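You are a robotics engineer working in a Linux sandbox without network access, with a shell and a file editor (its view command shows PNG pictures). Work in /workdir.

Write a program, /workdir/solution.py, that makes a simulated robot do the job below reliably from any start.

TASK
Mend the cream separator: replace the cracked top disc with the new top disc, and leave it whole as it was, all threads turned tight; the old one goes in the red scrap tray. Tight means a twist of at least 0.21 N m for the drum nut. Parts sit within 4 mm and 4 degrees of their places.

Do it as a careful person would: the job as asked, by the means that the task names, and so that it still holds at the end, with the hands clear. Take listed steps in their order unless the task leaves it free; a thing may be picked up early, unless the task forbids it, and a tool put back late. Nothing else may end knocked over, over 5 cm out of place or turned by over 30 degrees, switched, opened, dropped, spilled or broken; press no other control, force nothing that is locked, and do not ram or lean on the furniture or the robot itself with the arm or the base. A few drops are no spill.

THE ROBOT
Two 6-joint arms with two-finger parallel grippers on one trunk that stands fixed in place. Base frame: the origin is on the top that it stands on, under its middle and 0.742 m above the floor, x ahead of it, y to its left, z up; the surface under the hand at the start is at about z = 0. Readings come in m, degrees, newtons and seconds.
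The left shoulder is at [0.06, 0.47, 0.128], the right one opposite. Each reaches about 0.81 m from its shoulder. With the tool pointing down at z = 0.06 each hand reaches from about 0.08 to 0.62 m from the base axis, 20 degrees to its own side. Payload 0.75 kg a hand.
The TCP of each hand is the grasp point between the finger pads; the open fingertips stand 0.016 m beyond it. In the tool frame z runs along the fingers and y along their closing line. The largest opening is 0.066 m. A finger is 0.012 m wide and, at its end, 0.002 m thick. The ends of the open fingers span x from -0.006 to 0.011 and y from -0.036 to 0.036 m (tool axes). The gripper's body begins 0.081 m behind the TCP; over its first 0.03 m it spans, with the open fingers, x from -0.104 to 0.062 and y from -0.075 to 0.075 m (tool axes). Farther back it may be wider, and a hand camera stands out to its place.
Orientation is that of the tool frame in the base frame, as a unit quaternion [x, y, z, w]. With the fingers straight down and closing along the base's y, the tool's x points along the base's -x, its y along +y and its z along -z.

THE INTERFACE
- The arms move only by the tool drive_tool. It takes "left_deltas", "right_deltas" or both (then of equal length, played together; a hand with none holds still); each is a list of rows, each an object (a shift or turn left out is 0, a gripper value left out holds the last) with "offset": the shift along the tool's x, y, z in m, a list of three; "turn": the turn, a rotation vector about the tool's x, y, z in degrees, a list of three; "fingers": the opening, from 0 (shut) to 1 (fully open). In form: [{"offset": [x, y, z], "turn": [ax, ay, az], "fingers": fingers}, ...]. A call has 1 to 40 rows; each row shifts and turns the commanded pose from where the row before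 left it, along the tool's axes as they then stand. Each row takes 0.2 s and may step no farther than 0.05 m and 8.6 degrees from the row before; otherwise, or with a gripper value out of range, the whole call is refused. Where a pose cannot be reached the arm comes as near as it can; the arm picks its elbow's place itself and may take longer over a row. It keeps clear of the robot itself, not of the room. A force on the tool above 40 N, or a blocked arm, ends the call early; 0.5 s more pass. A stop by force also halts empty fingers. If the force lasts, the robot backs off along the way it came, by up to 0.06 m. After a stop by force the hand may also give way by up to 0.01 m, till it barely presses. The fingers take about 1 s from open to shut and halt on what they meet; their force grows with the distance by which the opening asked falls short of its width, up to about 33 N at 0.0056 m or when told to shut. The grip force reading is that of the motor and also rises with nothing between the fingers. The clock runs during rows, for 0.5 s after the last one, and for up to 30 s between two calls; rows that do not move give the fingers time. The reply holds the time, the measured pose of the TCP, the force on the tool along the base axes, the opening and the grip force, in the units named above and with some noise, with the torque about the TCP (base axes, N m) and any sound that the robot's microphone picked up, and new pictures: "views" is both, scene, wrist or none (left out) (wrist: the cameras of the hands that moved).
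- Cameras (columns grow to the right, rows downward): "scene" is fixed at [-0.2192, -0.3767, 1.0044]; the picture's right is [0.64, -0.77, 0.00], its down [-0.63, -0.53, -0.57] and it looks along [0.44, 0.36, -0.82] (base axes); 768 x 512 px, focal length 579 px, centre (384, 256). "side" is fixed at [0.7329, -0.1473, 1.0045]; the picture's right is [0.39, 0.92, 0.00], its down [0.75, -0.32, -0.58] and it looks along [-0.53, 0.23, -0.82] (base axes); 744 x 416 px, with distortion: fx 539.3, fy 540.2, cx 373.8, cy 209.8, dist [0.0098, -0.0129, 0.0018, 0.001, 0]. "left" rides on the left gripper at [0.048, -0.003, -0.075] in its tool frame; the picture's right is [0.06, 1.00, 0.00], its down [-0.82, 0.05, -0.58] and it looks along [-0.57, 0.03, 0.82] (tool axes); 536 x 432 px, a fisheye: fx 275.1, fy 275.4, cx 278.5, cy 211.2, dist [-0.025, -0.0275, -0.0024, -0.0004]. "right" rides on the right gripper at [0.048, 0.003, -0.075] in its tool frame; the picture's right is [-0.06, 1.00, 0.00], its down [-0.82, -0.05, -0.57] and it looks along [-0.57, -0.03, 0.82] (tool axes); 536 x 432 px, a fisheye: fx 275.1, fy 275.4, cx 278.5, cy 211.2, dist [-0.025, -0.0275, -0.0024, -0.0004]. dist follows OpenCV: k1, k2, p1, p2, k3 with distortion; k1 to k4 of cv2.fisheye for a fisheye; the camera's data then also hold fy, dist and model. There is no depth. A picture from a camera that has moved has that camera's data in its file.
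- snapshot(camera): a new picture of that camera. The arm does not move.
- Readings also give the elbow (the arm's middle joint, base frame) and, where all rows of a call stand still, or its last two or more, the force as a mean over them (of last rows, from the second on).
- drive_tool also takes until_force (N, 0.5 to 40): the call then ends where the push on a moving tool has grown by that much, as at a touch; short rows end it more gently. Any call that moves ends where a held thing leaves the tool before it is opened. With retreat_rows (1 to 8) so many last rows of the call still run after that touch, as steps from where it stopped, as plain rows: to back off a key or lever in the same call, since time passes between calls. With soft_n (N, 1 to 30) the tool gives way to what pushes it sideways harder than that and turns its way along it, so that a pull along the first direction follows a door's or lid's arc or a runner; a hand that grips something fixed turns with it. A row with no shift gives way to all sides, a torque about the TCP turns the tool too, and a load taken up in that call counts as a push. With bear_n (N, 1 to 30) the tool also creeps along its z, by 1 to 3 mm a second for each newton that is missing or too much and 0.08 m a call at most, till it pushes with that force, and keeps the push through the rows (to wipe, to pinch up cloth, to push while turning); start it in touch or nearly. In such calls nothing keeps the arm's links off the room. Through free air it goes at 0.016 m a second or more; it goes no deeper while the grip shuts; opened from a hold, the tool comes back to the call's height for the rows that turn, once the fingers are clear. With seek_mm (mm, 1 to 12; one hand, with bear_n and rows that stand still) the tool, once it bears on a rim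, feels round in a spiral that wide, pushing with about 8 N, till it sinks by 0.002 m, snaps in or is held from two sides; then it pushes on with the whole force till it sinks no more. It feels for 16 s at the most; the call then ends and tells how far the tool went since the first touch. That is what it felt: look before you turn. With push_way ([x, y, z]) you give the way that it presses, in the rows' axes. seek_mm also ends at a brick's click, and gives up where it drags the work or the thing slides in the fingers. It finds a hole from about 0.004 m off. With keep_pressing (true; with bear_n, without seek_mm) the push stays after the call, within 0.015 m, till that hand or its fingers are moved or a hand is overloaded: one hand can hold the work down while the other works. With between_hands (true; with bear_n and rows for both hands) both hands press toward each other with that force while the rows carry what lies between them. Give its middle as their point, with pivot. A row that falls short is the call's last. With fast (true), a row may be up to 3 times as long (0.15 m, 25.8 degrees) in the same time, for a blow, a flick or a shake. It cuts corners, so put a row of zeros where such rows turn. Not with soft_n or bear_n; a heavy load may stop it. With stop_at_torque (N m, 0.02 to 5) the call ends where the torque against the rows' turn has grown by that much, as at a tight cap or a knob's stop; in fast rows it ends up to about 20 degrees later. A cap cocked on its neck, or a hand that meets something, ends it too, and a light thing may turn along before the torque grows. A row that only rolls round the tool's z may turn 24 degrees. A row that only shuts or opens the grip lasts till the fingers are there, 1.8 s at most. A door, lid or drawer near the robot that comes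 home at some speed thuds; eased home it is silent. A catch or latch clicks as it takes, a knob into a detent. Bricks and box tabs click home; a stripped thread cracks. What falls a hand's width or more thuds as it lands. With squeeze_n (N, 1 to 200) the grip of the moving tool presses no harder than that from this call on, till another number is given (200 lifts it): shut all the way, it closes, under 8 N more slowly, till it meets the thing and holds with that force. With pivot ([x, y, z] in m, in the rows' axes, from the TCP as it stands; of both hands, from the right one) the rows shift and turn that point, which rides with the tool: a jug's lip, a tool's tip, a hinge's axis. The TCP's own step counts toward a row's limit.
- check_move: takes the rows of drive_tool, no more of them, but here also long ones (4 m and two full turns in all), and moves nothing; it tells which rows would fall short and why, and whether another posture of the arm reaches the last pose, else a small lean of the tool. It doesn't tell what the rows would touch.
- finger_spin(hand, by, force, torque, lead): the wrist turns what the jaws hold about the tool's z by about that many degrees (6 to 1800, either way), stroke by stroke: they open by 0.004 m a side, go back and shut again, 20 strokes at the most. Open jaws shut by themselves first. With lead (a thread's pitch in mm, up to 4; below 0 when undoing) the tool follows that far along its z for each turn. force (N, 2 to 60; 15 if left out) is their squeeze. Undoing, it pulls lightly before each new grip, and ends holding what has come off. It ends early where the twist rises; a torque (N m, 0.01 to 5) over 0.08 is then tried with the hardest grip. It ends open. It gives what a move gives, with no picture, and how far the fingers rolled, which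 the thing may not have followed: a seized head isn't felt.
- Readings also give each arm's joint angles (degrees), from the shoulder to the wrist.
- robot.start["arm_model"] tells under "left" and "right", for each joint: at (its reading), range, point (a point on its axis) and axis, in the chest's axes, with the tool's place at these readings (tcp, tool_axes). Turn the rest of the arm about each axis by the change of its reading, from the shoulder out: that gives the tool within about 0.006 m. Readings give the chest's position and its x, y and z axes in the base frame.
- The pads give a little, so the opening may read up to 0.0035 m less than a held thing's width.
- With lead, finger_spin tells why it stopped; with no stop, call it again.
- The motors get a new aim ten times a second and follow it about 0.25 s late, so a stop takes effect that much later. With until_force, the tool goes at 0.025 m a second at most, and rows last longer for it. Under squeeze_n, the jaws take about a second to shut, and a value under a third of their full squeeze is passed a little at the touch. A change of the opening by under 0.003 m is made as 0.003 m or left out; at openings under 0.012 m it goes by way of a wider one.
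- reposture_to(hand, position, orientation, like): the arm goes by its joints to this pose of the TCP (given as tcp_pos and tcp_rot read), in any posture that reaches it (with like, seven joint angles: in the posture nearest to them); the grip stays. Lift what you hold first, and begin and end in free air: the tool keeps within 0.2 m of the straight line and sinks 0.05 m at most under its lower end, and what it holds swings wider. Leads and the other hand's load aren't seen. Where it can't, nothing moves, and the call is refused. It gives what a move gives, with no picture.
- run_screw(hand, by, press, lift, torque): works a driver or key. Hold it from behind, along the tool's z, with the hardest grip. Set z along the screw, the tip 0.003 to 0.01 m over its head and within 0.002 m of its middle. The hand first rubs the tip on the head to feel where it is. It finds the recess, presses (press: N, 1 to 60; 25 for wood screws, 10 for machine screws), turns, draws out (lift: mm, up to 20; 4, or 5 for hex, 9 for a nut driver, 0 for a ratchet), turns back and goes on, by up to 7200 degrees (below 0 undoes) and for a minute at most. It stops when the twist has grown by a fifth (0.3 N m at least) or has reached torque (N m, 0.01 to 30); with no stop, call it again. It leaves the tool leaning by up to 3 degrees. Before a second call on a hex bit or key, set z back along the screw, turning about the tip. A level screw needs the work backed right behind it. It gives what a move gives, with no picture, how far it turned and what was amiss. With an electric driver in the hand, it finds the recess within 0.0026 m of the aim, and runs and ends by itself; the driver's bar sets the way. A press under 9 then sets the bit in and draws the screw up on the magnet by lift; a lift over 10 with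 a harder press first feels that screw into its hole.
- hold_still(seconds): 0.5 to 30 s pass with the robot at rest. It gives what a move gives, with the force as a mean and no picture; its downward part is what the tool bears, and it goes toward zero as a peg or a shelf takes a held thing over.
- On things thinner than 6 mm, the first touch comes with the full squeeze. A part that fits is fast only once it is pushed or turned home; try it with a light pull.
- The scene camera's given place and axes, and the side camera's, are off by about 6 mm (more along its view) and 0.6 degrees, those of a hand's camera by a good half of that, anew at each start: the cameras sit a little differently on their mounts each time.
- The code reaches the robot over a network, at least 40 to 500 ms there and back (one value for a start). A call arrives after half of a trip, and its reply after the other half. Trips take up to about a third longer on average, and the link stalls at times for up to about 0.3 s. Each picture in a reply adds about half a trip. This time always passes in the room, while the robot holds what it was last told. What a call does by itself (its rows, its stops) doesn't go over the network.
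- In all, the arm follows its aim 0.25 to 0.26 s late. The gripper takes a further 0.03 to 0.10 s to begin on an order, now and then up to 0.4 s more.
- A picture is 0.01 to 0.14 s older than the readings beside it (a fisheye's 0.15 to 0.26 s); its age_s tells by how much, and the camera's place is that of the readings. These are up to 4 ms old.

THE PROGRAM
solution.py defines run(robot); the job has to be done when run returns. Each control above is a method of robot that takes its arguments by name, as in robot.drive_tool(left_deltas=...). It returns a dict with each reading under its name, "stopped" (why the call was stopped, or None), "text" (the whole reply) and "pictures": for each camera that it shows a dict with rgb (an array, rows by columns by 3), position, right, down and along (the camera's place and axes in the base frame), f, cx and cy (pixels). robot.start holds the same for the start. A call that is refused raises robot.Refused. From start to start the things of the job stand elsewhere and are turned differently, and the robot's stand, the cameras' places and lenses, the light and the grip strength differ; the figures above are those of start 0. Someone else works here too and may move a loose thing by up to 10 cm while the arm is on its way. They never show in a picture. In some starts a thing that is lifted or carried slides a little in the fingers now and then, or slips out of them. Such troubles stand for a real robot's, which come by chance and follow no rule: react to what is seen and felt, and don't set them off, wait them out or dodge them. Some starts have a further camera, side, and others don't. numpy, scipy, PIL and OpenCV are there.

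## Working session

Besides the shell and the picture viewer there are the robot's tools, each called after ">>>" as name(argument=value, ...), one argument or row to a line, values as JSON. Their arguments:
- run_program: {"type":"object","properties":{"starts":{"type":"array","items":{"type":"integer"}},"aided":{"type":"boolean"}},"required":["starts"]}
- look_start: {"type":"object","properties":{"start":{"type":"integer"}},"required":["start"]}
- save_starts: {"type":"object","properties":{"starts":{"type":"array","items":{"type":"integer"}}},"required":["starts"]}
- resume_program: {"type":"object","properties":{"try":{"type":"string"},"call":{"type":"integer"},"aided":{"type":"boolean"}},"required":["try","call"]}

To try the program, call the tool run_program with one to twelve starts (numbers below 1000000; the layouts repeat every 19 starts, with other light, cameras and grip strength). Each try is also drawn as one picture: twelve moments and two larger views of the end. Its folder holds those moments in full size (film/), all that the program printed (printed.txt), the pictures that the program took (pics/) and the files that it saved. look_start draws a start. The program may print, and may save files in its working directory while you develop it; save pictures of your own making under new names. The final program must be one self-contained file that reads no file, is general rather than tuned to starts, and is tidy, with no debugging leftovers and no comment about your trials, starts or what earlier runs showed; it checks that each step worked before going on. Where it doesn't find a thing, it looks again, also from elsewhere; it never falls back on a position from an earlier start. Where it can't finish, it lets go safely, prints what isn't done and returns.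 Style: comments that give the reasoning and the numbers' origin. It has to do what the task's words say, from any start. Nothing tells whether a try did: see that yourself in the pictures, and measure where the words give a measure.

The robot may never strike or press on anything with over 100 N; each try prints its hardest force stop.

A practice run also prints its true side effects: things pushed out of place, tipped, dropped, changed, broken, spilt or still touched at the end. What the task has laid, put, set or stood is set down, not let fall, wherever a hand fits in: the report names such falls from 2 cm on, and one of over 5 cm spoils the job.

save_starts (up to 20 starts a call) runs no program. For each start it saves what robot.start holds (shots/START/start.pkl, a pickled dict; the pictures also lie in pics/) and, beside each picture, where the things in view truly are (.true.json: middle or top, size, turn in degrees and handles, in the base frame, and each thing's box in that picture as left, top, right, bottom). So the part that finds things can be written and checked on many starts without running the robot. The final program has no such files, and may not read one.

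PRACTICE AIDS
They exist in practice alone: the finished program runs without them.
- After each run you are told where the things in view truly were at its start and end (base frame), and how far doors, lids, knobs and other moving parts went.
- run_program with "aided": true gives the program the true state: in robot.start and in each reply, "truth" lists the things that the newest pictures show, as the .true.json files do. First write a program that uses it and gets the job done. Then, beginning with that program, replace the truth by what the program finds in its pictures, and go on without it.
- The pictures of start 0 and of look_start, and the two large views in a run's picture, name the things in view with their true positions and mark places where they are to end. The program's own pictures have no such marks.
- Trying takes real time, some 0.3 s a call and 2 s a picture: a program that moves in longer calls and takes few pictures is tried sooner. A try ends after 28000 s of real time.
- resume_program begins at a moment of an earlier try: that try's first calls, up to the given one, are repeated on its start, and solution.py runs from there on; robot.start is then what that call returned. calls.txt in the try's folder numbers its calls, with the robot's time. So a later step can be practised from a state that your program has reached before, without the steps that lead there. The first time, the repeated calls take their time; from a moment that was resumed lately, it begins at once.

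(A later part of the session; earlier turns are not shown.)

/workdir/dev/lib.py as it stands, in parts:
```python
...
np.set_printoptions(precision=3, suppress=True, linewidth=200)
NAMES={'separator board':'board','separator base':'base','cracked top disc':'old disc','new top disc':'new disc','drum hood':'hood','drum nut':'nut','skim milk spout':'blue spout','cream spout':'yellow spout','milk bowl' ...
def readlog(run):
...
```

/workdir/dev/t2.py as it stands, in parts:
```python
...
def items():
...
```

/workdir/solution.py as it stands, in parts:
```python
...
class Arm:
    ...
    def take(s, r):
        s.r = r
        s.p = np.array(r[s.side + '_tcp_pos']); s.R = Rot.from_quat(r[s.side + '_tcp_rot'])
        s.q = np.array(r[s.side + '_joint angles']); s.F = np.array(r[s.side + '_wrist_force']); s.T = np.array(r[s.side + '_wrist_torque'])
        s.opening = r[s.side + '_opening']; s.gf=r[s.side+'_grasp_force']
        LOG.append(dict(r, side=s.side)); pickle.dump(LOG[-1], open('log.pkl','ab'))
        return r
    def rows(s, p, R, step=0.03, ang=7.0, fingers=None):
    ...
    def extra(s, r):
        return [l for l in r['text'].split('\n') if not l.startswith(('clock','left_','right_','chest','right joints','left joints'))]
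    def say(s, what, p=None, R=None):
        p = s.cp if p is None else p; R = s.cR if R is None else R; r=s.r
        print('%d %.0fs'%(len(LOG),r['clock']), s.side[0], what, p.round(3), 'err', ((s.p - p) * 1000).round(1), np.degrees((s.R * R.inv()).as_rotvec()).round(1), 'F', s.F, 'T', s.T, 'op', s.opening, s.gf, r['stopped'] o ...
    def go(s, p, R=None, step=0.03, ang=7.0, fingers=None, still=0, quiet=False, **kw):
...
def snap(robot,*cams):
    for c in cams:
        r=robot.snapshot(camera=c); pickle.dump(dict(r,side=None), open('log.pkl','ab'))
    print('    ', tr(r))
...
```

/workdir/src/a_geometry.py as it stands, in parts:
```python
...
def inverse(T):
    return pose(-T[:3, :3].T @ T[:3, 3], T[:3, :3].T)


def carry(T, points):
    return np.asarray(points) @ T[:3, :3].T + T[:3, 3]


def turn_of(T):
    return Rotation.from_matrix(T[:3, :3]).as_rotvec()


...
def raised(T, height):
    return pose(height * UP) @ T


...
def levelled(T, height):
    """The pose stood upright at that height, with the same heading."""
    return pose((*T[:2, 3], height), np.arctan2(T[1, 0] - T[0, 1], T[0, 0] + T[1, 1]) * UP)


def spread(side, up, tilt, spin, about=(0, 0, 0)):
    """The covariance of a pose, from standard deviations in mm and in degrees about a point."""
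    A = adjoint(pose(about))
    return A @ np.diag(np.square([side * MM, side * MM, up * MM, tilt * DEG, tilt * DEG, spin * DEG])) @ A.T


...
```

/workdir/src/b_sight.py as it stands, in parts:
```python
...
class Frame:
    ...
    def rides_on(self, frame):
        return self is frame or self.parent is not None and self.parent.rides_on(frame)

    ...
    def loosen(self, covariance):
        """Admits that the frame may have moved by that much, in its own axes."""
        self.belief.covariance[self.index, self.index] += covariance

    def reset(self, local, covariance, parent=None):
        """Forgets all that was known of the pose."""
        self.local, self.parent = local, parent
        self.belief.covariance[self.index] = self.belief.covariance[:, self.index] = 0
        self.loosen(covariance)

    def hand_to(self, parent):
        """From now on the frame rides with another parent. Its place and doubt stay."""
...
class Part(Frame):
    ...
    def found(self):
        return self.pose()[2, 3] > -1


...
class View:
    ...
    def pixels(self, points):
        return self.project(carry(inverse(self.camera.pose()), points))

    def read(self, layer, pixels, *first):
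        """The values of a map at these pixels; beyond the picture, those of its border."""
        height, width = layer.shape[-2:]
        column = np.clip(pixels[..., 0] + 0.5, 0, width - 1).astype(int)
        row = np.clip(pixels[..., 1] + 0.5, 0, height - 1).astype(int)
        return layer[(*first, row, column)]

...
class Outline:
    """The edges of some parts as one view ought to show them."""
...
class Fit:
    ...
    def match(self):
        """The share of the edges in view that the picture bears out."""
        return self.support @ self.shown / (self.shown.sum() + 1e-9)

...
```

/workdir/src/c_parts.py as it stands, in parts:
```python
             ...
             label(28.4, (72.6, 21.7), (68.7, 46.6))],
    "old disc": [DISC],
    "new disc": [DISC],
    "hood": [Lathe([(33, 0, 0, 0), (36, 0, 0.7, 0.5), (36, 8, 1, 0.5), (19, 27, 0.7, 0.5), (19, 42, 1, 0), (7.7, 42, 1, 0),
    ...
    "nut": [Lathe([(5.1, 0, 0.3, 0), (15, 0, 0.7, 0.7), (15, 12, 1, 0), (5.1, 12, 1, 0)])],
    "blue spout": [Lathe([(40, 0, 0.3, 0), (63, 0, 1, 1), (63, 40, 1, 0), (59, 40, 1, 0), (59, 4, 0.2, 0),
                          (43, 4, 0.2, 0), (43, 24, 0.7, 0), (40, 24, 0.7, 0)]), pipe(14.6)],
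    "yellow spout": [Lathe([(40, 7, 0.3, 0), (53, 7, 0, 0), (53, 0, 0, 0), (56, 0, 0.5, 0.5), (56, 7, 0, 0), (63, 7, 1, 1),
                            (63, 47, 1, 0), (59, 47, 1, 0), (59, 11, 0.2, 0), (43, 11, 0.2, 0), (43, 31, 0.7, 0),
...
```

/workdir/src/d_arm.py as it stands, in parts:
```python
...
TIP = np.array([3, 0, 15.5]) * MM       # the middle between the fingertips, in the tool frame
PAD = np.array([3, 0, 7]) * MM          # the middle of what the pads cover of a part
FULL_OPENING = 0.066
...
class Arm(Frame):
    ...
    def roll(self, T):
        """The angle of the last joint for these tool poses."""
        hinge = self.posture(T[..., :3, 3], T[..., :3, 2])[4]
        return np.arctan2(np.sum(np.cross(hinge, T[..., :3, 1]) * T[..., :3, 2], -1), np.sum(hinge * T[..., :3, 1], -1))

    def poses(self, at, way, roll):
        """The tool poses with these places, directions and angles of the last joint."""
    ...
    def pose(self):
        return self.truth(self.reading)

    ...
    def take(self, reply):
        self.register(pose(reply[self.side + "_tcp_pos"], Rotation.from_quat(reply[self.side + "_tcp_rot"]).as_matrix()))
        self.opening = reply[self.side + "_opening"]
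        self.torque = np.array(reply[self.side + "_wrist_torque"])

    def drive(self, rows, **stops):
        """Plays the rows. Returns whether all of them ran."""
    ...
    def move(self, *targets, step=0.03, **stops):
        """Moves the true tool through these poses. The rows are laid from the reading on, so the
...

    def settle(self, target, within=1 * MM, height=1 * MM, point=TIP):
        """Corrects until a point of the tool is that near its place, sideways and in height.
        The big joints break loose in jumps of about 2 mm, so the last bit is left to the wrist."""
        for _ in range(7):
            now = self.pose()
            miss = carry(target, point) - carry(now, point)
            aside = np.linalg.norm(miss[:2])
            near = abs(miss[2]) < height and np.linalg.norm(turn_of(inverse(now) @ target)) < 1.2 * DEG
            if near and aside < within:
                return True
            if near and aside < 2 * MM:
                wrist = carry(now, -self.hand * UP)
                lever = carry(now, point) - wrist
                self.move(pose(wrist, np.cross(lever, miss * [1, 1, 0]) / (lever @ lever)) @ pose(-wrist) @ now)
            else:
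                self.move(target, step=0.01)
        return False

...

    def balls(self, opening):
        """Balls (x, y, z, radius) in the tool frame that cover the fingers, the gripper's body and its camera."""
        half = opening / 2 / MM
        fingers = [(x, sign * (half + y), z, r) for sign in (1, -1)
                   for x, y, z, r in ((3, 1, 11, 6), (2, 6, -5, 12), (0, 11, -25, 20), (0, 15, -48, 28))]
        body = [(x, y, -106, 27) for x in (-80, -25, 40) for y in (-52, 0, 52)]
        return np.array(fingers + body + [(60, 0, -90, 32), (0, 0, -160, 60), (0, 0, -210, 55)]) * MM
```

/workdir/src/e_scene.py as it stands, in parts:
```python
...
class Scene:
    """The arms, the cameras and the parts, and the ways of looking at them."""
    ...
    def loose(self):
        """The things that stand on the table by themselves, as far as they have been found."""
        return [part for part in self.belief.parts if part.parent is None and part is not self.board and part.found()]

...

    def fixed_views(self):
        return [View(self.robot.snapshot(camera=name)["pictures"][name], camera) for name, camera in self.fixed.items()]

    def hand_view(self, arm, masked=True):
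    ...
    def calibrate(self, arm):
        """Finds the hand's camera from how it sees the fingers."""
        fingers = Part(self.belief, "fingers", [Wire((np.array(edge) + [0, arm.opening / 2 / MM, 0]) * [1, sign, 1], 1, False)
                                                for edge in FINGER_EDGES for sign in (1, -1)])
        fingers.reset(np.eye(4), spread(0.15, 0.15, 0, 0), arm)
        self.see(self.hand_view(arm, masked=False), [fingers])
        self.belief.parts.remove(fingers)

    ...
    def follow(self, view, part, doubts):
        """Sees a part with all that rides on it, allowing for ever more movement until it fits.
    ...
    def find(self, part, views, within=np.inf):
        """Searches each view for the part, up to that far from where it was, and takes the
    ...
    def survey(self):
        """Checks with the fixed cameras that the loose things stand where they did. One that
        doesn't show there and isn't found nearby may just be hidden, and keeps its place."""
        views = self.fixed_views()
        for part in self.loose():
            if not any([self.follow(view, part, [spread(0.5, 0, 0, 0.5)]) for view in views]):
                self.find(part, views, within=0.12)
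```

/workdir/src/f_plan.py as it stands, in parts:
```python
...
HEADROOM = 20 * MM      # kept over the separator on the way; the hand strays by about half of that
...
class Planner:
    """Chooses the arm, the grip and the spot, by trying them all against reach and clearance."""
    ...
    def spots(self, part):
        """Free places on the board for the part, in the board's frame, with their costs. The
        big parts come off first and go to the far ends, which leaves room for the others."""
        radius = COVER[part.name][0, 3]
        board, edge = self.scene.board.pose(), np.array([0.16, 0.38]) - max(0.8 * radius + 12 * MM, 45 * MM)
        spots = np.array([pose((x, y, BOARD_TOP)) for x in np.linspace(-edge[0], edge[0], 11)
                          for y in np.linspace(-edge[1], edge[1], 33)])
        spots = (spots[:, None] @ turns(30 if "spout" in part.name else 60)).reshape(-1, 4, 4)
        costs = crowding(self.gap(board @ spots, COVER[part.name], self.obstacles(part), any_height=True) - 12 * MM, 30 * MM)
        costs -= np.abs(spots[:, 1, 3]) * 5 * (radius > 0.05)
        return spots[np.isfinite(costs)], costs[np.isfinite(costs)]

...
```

View /workdir/v/a.png

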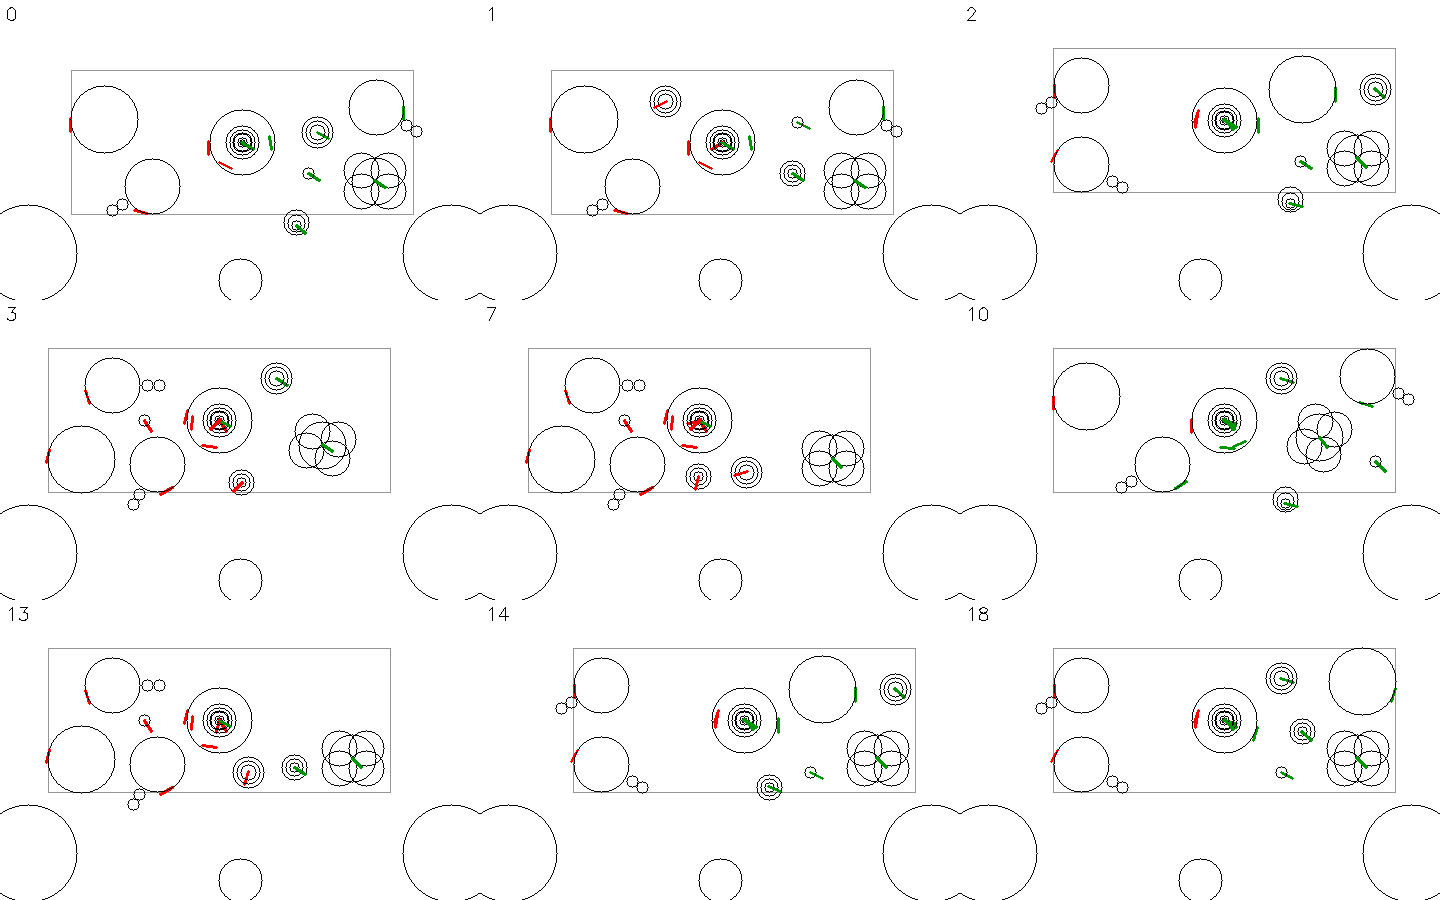

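```bash
cd /workdir; sed -i 's/max(0.8 \* radius + 12 \* MM, 45 \* MM)/max(0.7 * radius + 26 * MM, 50 * MM)/' src/f_plan.py
cat > src/g_job.py <<'EOF'


# ------------------------------------------------------------------ the job

PITCH = 1.75 * MM               # of the nut's right-hand thread
THREAD = 10.5 * MM              # how far the nut rises before it is free
STROKE = 300 * DEG              # of the wrist, within its stops
TIGHT = 0.3                     # N m: the 0.21 asked for, and the rest for the wrist's own friction


class Mishap(Exception):
    """A step didn't work out, but may do so at another attempt."""


class Job:
    def __init__(self, robot):
        self.scene = Scene(robot)
        self.planner = Planner(self.scene)
        self.parts, self.base = self.scene.parts, self.scene.base

    # -- getting about

    def travel(self, arm, target):
        """Goes up to where everything is cleared, and over to above a tool pose."""
        ceiling = self.planner.ceiling(arm)

        def above(T):
            lowest = carry(T, TIP)[2] if arm.held is None else (T @ arm.held.local)[2, 3]
            return raised(T, max(ceiling - lowest, 0))

        start = above(arm.pose())
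        if start[2, 3] > arm.pose()[2, 3] + 5 * MM:
            arm.settle(start, within=8 * MM, height=4 * MM)
        if not arm.move(above(target)):
            raise Mishap(f"the {arm.side} hand was stopped on its way")

    def go_home(self, arm):
        """Takes the hand up in front of its shoulder, out of the other's way and out of the pictures."""
        home = arm.poses(arm.shoulder * [1, 0.92, 1] + [0.22, 0, 0.17], -UP, 0)
        if np.linalg.norm(arm.pose()[:3, 3] - home[:3, 3]) > 0.04:
            self.travel(arm, home)

    def look(self, arm, aim=None):
        """Sees what the hand holds, and the thing that it aims at."""
        view = self.scene.hand_view(arm)
        if arm.held:
            grip = carry(inverse(arm.held.local), PAD)
            if not self.scene.follow(view, arm.held, [spread(0.3, 0.3, 0.7, 0.4, grip), spread(3, 3, 6, 4, grip)]):
                raise Mishap(f"the {arm.held.name} doesn't show in the hand")
        if aim is None:
            return
        while aim.parent is not None:
            aim = aim.parent
        if aim is self.scene.board:
            for part in self.scene.loose():
                self.scene.follow(view, part, [spread(0.3, 0, 0, 0.2)])
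        elif not self.scene.follow(view, aim, [spread(0.3, 0, 0, 0.2), spread(6, 0.3, 0, 3)]):
            raise Mishap(f"the {aim.name} doesn't show where it was")

    def align(self, arm, aim, target, within, height=1.5 * MM):
        """Looks and corrects until the fingertips, or the foot of the held part, are that near their
        place. The target is a function, since every look changes where things are believed to be."""
        for _ in range(6):
            point = TIP if arm.held is None else arm.held.local[:3, 3]
            arm.settle(target(), 0.8 * within, 0.8 * height, point)
            self.look(arm, aim)
            if arm.near(target(), within, height, point):
                return
        if not arm.near(target(), 2 * within, 2 * height, point):
            raise Mishap(f"the {arm.side} hand doesn't get to its place")

    # -- picking up and setting down

    def reach(self, arm, part, grip):
        """Brings the open fingers round the part."""
        how = HANDLING[part.name]
        for other in self.scene.arms.values():
            if other is not arm:
                self.go_home(other)
        arm.fingers(how.opening * MM)
        self.travel(arm, part.pose() @ grip)
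        self.look(arm, part)
        over = COVER[part.name][:, 2].max() - carry(grip, TIP)[2] + 8 * MM
        if carry(arm.pose(), TIP)[2] > part.pose()[2, 3] + 0.1:
            arm.move(raised(part.pose() @ grip, over + 0.04))
            self.look(arm, part)
        self.align(arm, part, lambda: part.pose() @ raised(grip, over), 2 * MM, 3 * MM)
        if arm.lower(part.pose() @ grip) > 3 * MM:
            raise Mishap(f"the fingers are held up above the {part.name}")
        self.align(arm, part, lambda: part.pose() @ grip, 1 * MM)

    def shut(self, arm, part):
        arm.fingers(0)
        if abs(arm.opening / MM - HANDLING[part.name].width) > 3:
            raise Mishap(f"the grip on the {part.name} reads {arm.opening / MM:.1f} mm")

    def take_up(self, arm, part):
        """From now on the part rides in the hand."""
        part.hand_to(arm)
        part.loosen(spread(1, 1, 3, 2, carry(inverse(part.local), PAD)))
        arm.held = part

    def lift(self, arm, part, home):
        """Draws the part straight up: off the separator along its axis, with a look while there is little play."""
        start = part.pose()
        if home.rides_on(self.base):
            seat = inverse(self.base.pose()) @ start
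            for rise in (10 * MM, HANDLING[part.name].entry * MM + 5 * MM):
                arm.move(self.base.pose() @ raised(seat, rise) @ inverse(part.local), step=8 * MM)
                self.base.loosen(spread(0.5, 0, 0, 0.3))
                self.look(arm, self.base)
            start = self.base.pose() @ seat
        else:
            arm.move(raised(arm.pose(), 30 * MM), step=8 * MM)
            self.look(arm)
        self.travel(arm, levelled(start, part.pose()[2, 3]) @ inverse(part.local))

    def pick(self, arm, part, grip):
        self.reach(arm, part, grip)
        self.shut(arm, part)
        home = part.parent or self.scene.board
        self.take_up(arm, part)
        self.lift(arm, part, home)

    def bring(self, arm, part, onto, goal):
        """Carries the part to just above where it has little play, and lines it up there."""
        def tool(height):
            return onto.pose() @ raised(goal, height) @ inverse(part.local)

        self.travel(arm, tool(0))
        self.look(arm, onto)
        if onto.rides_on(self.base):
            entry = HANDLING[part.name].entry * MM
            clear = self.planner.ceiling(arm) - HEADROOM + 8 * MM - onto.pose()[2, 3]
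            if clear > entry + 10 * MM:
                self.align(arm, onto, lambda: tool(clear), 2 * MM, 3 * MM)
                arm.lower(tool(entry))
            self.align(arm, onto, lambda: tool(entry), 0.8 * MM, 2 * MM)
        else:
            arm.move(tool(30 * MM))
            self.align(arm, onto, lambda: tool(15 * MM), 4 * MM, 5 * MM)
        return tool

    def put(self, arm, part, onto, goal):
        for _ in range(3):
            tool = self.bring(arm, part, onto, goal)
            left = arm.lower(tool(0))
            self.base.loosen(spread(0.5, 0, 0, 0.3))
            if left < 2.5 * MM:
                return self.let_go(arm, part, onto, goal)
            print(f"The {part.name} is held up {left / MM:.0f} mm above its place.")
        raise Mishap(f"the {part.name} doesn't go down")

    def let_go(self, arm, part, onto, goal):
        """Opens the fingers, draws them off and checks that the part stands as it should."""
        arm.fingers(HANDLING[part.name].opening * MM)
        arm.held = None
        part.hand_to(onto)
        part.reset(levelled(part.local, goal[2, 3]), spread(1.5, 0.3, 0.2, 1), onto)
        if onto is self.scene.board:
            part.hand_to(None)
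        self.travel(arm, arm.pose())
        self.look(arm, part)

    def transfer(self, name, onto):
        part = self.parts[name]
        self.scene.survey()
        plan = self.planner.plan(part, onto)
        if plan is None:
            raise Mishap(f"no hand can move the {name}")
        arm, grip, goal = plan
        self.pick(arm, part, grip)
        self.put(arm, part, onto, goal)

    # -- the nut

    def rolled(self, arm, place, roll):
        """The tool pose that holds the nut at that place with the wrist rolled to that angle."""
        return arm.poses(carry(place, (HANDLING["nut"].height * MM + PAD[2]) * UP), -place[:3, 2], roll)

    def regrip(self, arm, nut, roll):
        arm.fingers(HANDLING["nut"].opening * MM)
        arm.spin(roll - arm.roll(arm.reading))
        self.align(arm, nut, lambda: self.rolled(arm, nut.pose(), roll), 0.7 * MM, 1.2 * MM)
        self.shut(arm, nut)

    def undo_nut(self):
        nut = self.parts["nut"]
        self.scene.survey()
        arm, _, goal = self.planner.plan(nut, self.scene.board)
        self.reach(arm, nut, inverse(nut.pose()) @ self.rolled(arm, nut.pose(), STROKE / 2))
        self.shut(arm, nut)
        for stroke in range(14):
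            if stroke:
                self.regrip(arm, nut, STROKE / 2)
            arm.spin(-STROKE, PITCH, step=(8 if stroke == 0 else 20) * DEG)
            nut.local = raised(nut.local, PITCH * STROKE / (2 * np.pi))
            nut.loosen(spread(0, 1, 0, 0))
            self.base.loosen(spread(1, 0, 0, 2))
            self.look(arm, nut)
            print("nut", nut.local[:3, 3] / MM)
            if nut.local[2, 3] > THREAD - 2 * MM and self.comes_off(arm, nut):
                break
        self.travel(arm, arm.pose())
        self.put(arm, nut, self.scene.board, self.planner.plan(nut, self.scene.board, arm)[2])

    def comes_off(self, arm, nut):
        """Pulls lightly and looks whether the nut has followed the hand."""
        low, seat = arm.pose(), nut.parent
        self.take_up(arm, nut)
        nut.loosen(spread(0, 2, 0, 0))
        for _ in range(2):
            arm.move(raised(low, 9 * MM), step=3 * MM, until_force=10)
        self.look(arm, seat)
        print("pull", (arm.pose()[:3, 3] - low[:3, 3]) / MM, (inverse(seat.pose()) @ nut.pose())[:3, 3] / MM)
        if (inverse(seat.pose()) @ nut.pose())[2, 3] > THREAD + 3 * MM:
            return True
        arm.move(low, step=3 * MM)
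        arm.held = None
        nut.reset(pose((inverse(seat.pose()) @ nut.pose())[2, 3] * UP), spread(0.3, 1, 0.1, 0), seat)
        return False

    def screw_nut(self):
        nut, seat = self.parts["nut"], self.scene.seats["nut"]
        self.scene.survey()
        arm, grip, goal = self.planner.plan(nut, seat)
        self.pick(arm, nut, grip)
        goal = levelled(inverse(seat.pose()) @ self.rolled(arm, seat.pose(), -STROKE / 2) @ nut.local, 0)
        tool = self.bring(arm, nut, seat, goal)
        print("left", arm.lower(tool(THREAD - 1 * MM)))
        self.look(arm, seat)
        print("set", (inverse(seat.pose()) @ nut.pose())[:3, 3] / MM)
        arm.spin(STROKE, PITCH, step=12 * DEG, stop_at_torque=TIGHT)
        self.look(arm, seat)
        print("turned", (inverse(seat.pose()) @ nut.pose())[:3, 3] / MM)
        if self.comes_off(arm, nut):
            raise Mishap("the nut hasn't caught the thread")
        for stroke in range(14):
            self.regrip(arm, nut, -STROKE / 2)
            ran = arm.spin(STROKE, PITCH, step=(12 if nut.local[2, 3] > 2.5 * MM else 4) * DEG, stop_at_torque=TIGHT)
            nut.local = raised(nut.local, -PITCH * (arm.roll(arm.reading) + STROKE / 2) / (2 * np.pi))
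            nut.loosen(spread(0, 1, 0, 0))
            self.base.loosen(spread(1, 0, 0, 2))
            self.look(arm, nut)
            print("nut", nut.local[:3, 3] / MM, ran, arm.torque)
            if not ran and nut.local[2, 3] < 1.5 * MM:
                break
        arm.fingers(HANDLING["nut"].opening * MM)
        self.travel(arm, arm.pose())

    # -- all of it

    def prepare(self):
        scene = self.scene
        for arm in scene.arms.values():
            scene.calibrate(arm)
            arm.fingers(0.02)
            scene.calibrate(arm)
            arm.move(arm.poses(arm.shoulder * [1, 0.92, 1] + [0.22, 0, 0.17], -UP, 0))
        views = scene.fixed_views()
        if not scene.find(self.base, views):
            raise Mishap("the separator isn't found")
        scene.board.reset(pose(-BOARD_TOP * UP), spread(10, 0, 0, 3), self.base)
        scene.board.hand_to(None)
        for view in views:
            scene.see(view, [scene.board], least=0.3)
        for name in ("tray", "new disc"):
            if not scene.find(self.parts[name], views):
                raise Mishap(f"the {name} isn't found")

    def work(self):
        board, seats = self.scene.board, self.scene.seats
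        self.prepare()
        for name in ("bowl", "yellow spout", "blue spout"):
            self.transfer(name, board)
        self.undo_nut()
        self.transfer("hood", board)
        self.transfer("old disc", self.scene.tray)
        self.transfer("new disc", seats["old disc"])
        self.transfer("hood", seats["hood"])
        self.screw_nut()
        for name in ("blue spout", "yellow spout", "bowl"):
            self.transfer(name, seats[name])
        for arm in self.scene.arms.values():
            self.go_home(arm)


def run(robot):
    Job(robot).work()
EOF
python - <<'EOF'
s=open('/workdir/src/d_arm.py').read()
a=s.index('    def settle('); b=s.index('    def balls(')
s=s[:a]+'''    def near(self, target, within, height, point):
        """Whether a point of the tool is that near its place, sideways and in height, and the tool is turned right."""
        miss = carry(target, point) - carry(self.pose(), point)
        return (np.linalg.norm(miss[:2]) < within and abs(miss[2]) < height
                and np.linalg.norm(turn_of(inverse(self.pose()) @ target)) < max(1.3 * DEG, within / 0.15))

    def settle(self, target, within, height, point=TIP):
        """Corrects until the tool is near the target. The big joints break loose in jumps of
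        about 2 mm, so the last bit is left to the wrist."""
        for _ in range(7):
            if self.near(target, within, height, point):
                return
            now = self.pose()
            if self.near(target, 2 * MM, height, point):
                wrist = carry(now, -self.hand * UP)
                lever, miss = carry(now, point) - wrist, (carry(target, point) - carry(now, point)) * [1, 1, 0]
                self.move(pose(wrist, np.cross(lever, miss) / (lever @ lever)) @ pose(-wrist) @ now)
            else:
                self.move(target, step=0.02)

    def lower(self, target):
        """Goes gently down to a pose. Returns the height that is left where something bears the hand.
        Friction can swallow 10 mm of a command and trip a stop on force, so one halt proves nothing."""
        left, unmet = self.pose()[2, 3] - target[2, 3], 0
        for _ in range(8):
            if left < 1 * MM or unmet > 10 * MM:
                break
            ran = self.move(target, step=4 * MM, until_force=10)
            before, left = left, self.pose()[2, 3] - target[2, 3]
            unmet = 0 if before - left > 1 * MM else unmet + (left if ran else 6 * MM)
        return left

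    def spin(self, angle, lead=0.0, step=20 * DEG, **stops):
        """Rolls the tool about its own axis, going ahead by 'lead' for each full turn."""
        count = int(abs(angle) / step) + 1
        row = {"turn": [0, 0, angle / count / DEG], "offset": [0, 0, lead * angle / count / (2 * np.pi)]}
        return self.drive([row] * count, **stops)

    def fingers(self, opening):
        self.drive([{"fingers": min(opening / FULL_OPENING, 1.0)}, {}])

'''+s[b:]
open('/workdir/src/d_arm.py','w').write(s)
EOF
cat > dev/wrap.py <<'EOF'


# =================================================================== development wrapper
import os, pickle, sys, time, traceback, builtins
np.set_printoptions(precision=2, suppress=True, linewidth=200)
_NAMES={'separator board':'board','separator base':'base','cracked top disc':'old disc','new top disc':'new disc','drum hood':'hood','drum nut':'nut','skim milk spout':'blue spout','cream spout':'yellow spout','milk bowl':'bowl','red scrap tray':'tray'}
class _D: n=0; f=None; job=None; last=None; true={}; clock=0; pic=0; depth=0
def _log(*a): _D.f.write(' '.join(str(x) for x in a)+'\n'); _D.f.flush()
def print(*a):
    _log('>>>',*a); builtins.print('[%d]'%_D.n,*a)
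class _Robot:
    def __init__(s,r): s.r=r; s.start=r.start; s.Refused=r.Refused
    def _truth(s,rep):
        for t in rep.get('truth',[]):
            if t['name'] in _NAMES and 'centre' in t: _D.true[_NAMES[t['name']]]=(t,_D.n)
    def snapshot(s,camera):
        rep=s.r.snapshot(camera=camera); _D.n+=1; s._truth(rep); pickle.dump(('snapshot',camera,rep),_D.pk); _D.pk.flush(); return rep
    def drive_tool(s,**k):
        rep=s.r.drive_tool(**k); _D.n+=1; side='left' if 'left_deltas' in k else 'right'; rows=k[side+'_deltas']; _D.clock=rep['clock']
        pickle.dump(('drive',k,rep),_D.pk); _D.pk.flush()
        d=np.sum([r.get('offset',[0,0,0]) for r in rows],0)*1000; t=np.sum([r.get('turn',[0,0,0]) for r in rows],0)
        extra=[l for l in rep['text'].split('\n') if l.strip() and not l.startswith(('clock','left_','right_','chest','right joints','left joints'))]
        _log('    %d %.0fs'%(_D.n,rep['clock']),side[0],len(rows),'d',d.round(1),t.round(1),{a:b for a,b in k.items() if 'deltas' not in a and a!='views'} or '',rows[0].get('fingers',''),'->',(np.array(rep[side+'_tcp_pos'])*1000).round(1),'F',rep[side+'_wrist_force'],'T',rep[side+'_wrist_torque'],'op %.1f'%(rep[side+'_opening']*1000),rep[side+'_grasp_force'],'j',rep[side+'_joint angles'][-1],rep['stopped'] or '',extra or '')
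        return rep
def _draw(view,parts,text):
    S=1.5; im=cv2.resize(view.rgb,None,fx=S,fy=S,interpolation=cv2.INTER_CUBIC)
    o=Outline(view,parts); px=o.pixels[o.open]
    if len(px):
        off,sure=view.snap(px,o.normals[o.open],1.0); g=sure*np.exp(-.5*off**2)
        for (u,v),k in zip(px,g):
            x,y=int(round((u+.5)*S-1)),int(round((v+.5)*S-1)); im[max(y,0):y+2,max(x,0):x+2]=(0,255,0) if k>0.4 else (255,0,255)
    if view.fisheye: im=im[::-1,::-1].copy()
    cv2.putText(im,text,(3,18),0,0.6,(0,0,0),4); cv2.putText(im,text,(3,18),0,0.6,(0,255,255),1)
    os.makedirs('ov',exist_ok=True); cv2.imwrite('ov/%04d_%s.jpg'%(_D.n,text.split()[1]),im[:,:,::-1])
def _wrap(cls,name,after=None,say=False):
    f=getattr(cls,name)
    def g(self,*a,**k):
        if say: _log('  '*_D.depth+'== %d %s'%(_D.n,name),*[getattr(x,'name',getattr(x,'side',x if isinstance(x,str) else '')) for x in a])
        r=None; _D.depth+=say
        try: r=f(self,*a,**k); return r
        finally:
            _D.depth-=say
            if after: after(self,r,*a,**k)
    setattr(cls,name,g)
def _tp(t):
    n=_NAMES[t['name']]; c=np.array(t['centre']); yaw=t['yaw']*DEG
    if 'spout' in n: c=c-0.026*np.array([np.cos(yaw),np.sin(yaw),0])
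    return c,t['size'][2]
def _state(p):
    T=p.pose(); s='%s %s tilt %.1f yaw %.1f'%(p.name,(T[:3,3]/MM).round(1),np.degrees(np.arccos(min(T[2,2],1))),np.degrees(np.arctan2(T[1,0],T[0,0])))
    if p.name in _D.true and _D.true[p.name][1]>=_D.n-1:
        t=_D.true[p.name][0]; c,h=_tp(t); s+=' [err %s tilt %s yaw %s]'%(((carry(T,[0,0,h/2])-c)/MM).round(0),t['tilt'],t['yaw'])
    return s
def _afit(self,r,*a,**k): _D.last=(_D.last or [])+['%.0f/%.2f/n%.0f/z%.1f'%(self.score,self.match(),self.shown.sum(),np.linalg.norm(self.z))]
_wrap(Fit,'search',_afit)
def _afollow(self,r,view,part,*a,**k):
    _log('      see','hand' if view.fisheye else 'fixed',r,' '.join(_D.last or []),_state(part)); _D.last=None; _D.view=view
_wrap(Scene,'follow',_afollow)
def _afind(self,r,part,views,*a,**k):
    _log('      FIND',r,' '.join(_D.last or []),_state(part)); _D.last=None
_wrap(Scene,'find',_afind)
def _aviews(self,r,*a,**k): _D.views=r
_wrap(Scene,'fixed_views',_aviews)
def _found(s): return [p for p in s.belief.parts if p.found()]
def _asurvey(self,r,*a,**k):
    for v,n in zip(_D.views,self.fixed): _draw(v,_found(self),'%d %s'%(_D.n,n))
_wrap(Scene,'survey',_asurvey)
def _alook(self,r,arm,aim=None,*a,**k):
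    _draw(_D.view,_found(self.scene),'%d %s'%(_D.n,arm.side))
    if isinstance(aim,Part) and aim.parent is not None: _log('        ',_state(aim))
    if arm.held and aim is not None:
        d=inverse(aim.pose())@arm.held.pose(); _log('         held rel aim',(d[:3,3]/MM).round(1),(turn_of(d)/DEG).round(1))
_wrap(Job,'look',_alook)
def _anear(self,r,target,within,height,point):
    if sys._getframe(2).f_code.co_name=='align':
        _log('         miss',((carry(target,point)-carry(self.pose(),point))/MM).round(1),'%.1f deg'%(np.linalg.norm(turn_of(inverse(self.pose())@target))/DEG),r)
_wrap(Arm,'near',_anear)
_wrap(Arm,'lower',lambda self,r,*a,**k:_log('         lower left %.1f'%((r or 0)/MM)))
for _n in [n for n in vars(Job) if not n.startswith('_') and n not in ('look','rolled') and callable(vars(Job)[n])]: _wrap(Job,_n,say=True)
_run=run
def run(robot):
    _D.f=open('log.txt','w'); _D.pk=open('log.pkl','wb'); pickle.dump(('start',None,robot.start),_D.pk); t=time.time(); c=time.process_time()
    try: _run(_Robot(robot))
    except Exception:
        _log(traceback.format_exc()); builtins.print('[%d]'%_D.n,traceback.format_exc()[-700:])
    builtins.print('calls',_D.n,'clock',_D.clock,'real %.0f cpu %.0f'%(time.time()-t,time.process_time()-c))
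EOF
cat > build.sh <<'EOF'
#!/bin/sh
cd /workdir; cat src/*.py > final.py
if [ "$1" = final ]; then cp final.py solution.py; else cat final.py dev/wrap.py > solution.py; fi
python -c "import ast;ast.parse(open('solution.py').read())"; wc -l final.py
EOF
chmod +x build.sh; ./build.sh
```

```text
1274 final.py
```

>>> run_program(
  starts=[1],
  aided=true,
)

```text
start 1: the program ran to its end; ended at 592 s after 446 calls; force stops 0; side effects: cs worn is still touched; picture: runs/014_start1/film.png
truly, at the start (base frame, m): new top disc middle [0.236, -0.162, 0.029], turned 148.0 degrees; skim milk spout middle [0.296, 0.02, 0.102], turned 110.0 degrees; cream spout middle [0.296, -0.029, 0.139], turned -110.0 degrees; milk bowl middle [0.305, -0.005, 0.193], turned -90.0 degrees; scrap top [0.22, -0.3, 0.016], turned -90.0 degrees; red scrap tray middle [0.22, -0.3, 0.026], turned -90.0 degrees; separator base middle [0.305, -0.005, 0.084], turned -90.0 degrees; separator board middle [0.305, -0.005, 0.006], turned -90.0 degrees
truly, at the end (base frame, m): new top disc middle [0.236, -0.162, 0.029], turned 148.0 degrees; drum hood middle [0.346, 0.139, 0.033], turned -89.0 degrees; skim milk spout middle [0.371, -0.19, 0.032], turned 95.0 degrees; cream spout middle [0.201, 0.188, 0.036], turned -121.0 degrees; milk bowl middle [0.368, 0.297, 0.05], turned -89.0 degrees; drum nut middle [0.396, -0.329, 0.018], turned -159.0 degrees; cracked top disc middle [0.223, -0.299, 0.033], turned -97.0 degrees; scrap top [0.22, -0.3, 0.016], turned -90.0 degrees; red scrap tray middle [0.22, -0.3, 0.026], turned -90.0 degrees; separator base middle [0.305, -0.005, 0.084], turned -90.0 degrees; separator board middle [0.305, -0.005, 0.006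], turned -90.0 degrees; separator leaflet middle [0.582, 0.184, 0.133], turned -91.0 degrees
[158] nut [-0.12  0.21  0.92]
[171] nut [-0.11  0.22  2.27]
[198] nut [-0.11  0.27  3.76]
[219] nut [-0.1   0.3   5.11]
[242] nut [-0.1   0.34  6.6 ]
[260] nut [-0.1   0.36  8.07]
[271] nut [-0.09  0.37  9.47]
[274] pull [ 0.1  -0.31  0.27] [-0.09  0.47  9.6 ]
[319] nut [-0.23  0.33 11.37]
[322] pull [-0.58 -0.48 10.4 ] [-0.78  0.12 21.79]
[426] The old disc is held up 6 mm above its place.
[436] The old disc is held up 7 mm above its place.
[446] The old disc is held up 6 mm above its place.
[446] ~~~~^^
  File "solution.py", line 1314, in g
    try: r=f(self,*a,**k); return r
           ~^^^^^^^^^^^^^
  File "solution.py", line 1263, in work
    self.transfer("old disc", self.scene.tray)
    ~~~~~~~~~~~~~^^^^^^^^^^^^^^^^^^^^^^^^^^^^^
  File "solution.py", line 1314, in g
    try: r=f(self,*a,**k); return r
           ~^^^^^^^^^^^^^
  File "solution.py", line 1158, in transfer
    self.put(arm, part, onto, goal)
    ~~~~~~~~^^^^^^^^^^^^^^^^^^^^^^^
  File "solution.py", line 1314, in g
    try: r=f(self,*a,**k); return r
           ~^^^^^^^^^^^^^
  File "solution.py", line 1137, in put
    raise Mishap(f"the {part.name} doesn't go down")
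<run_path>.Mishap: the old disc doesn't go down

calls 446 clock 592.1 real 793 cpu 56
```

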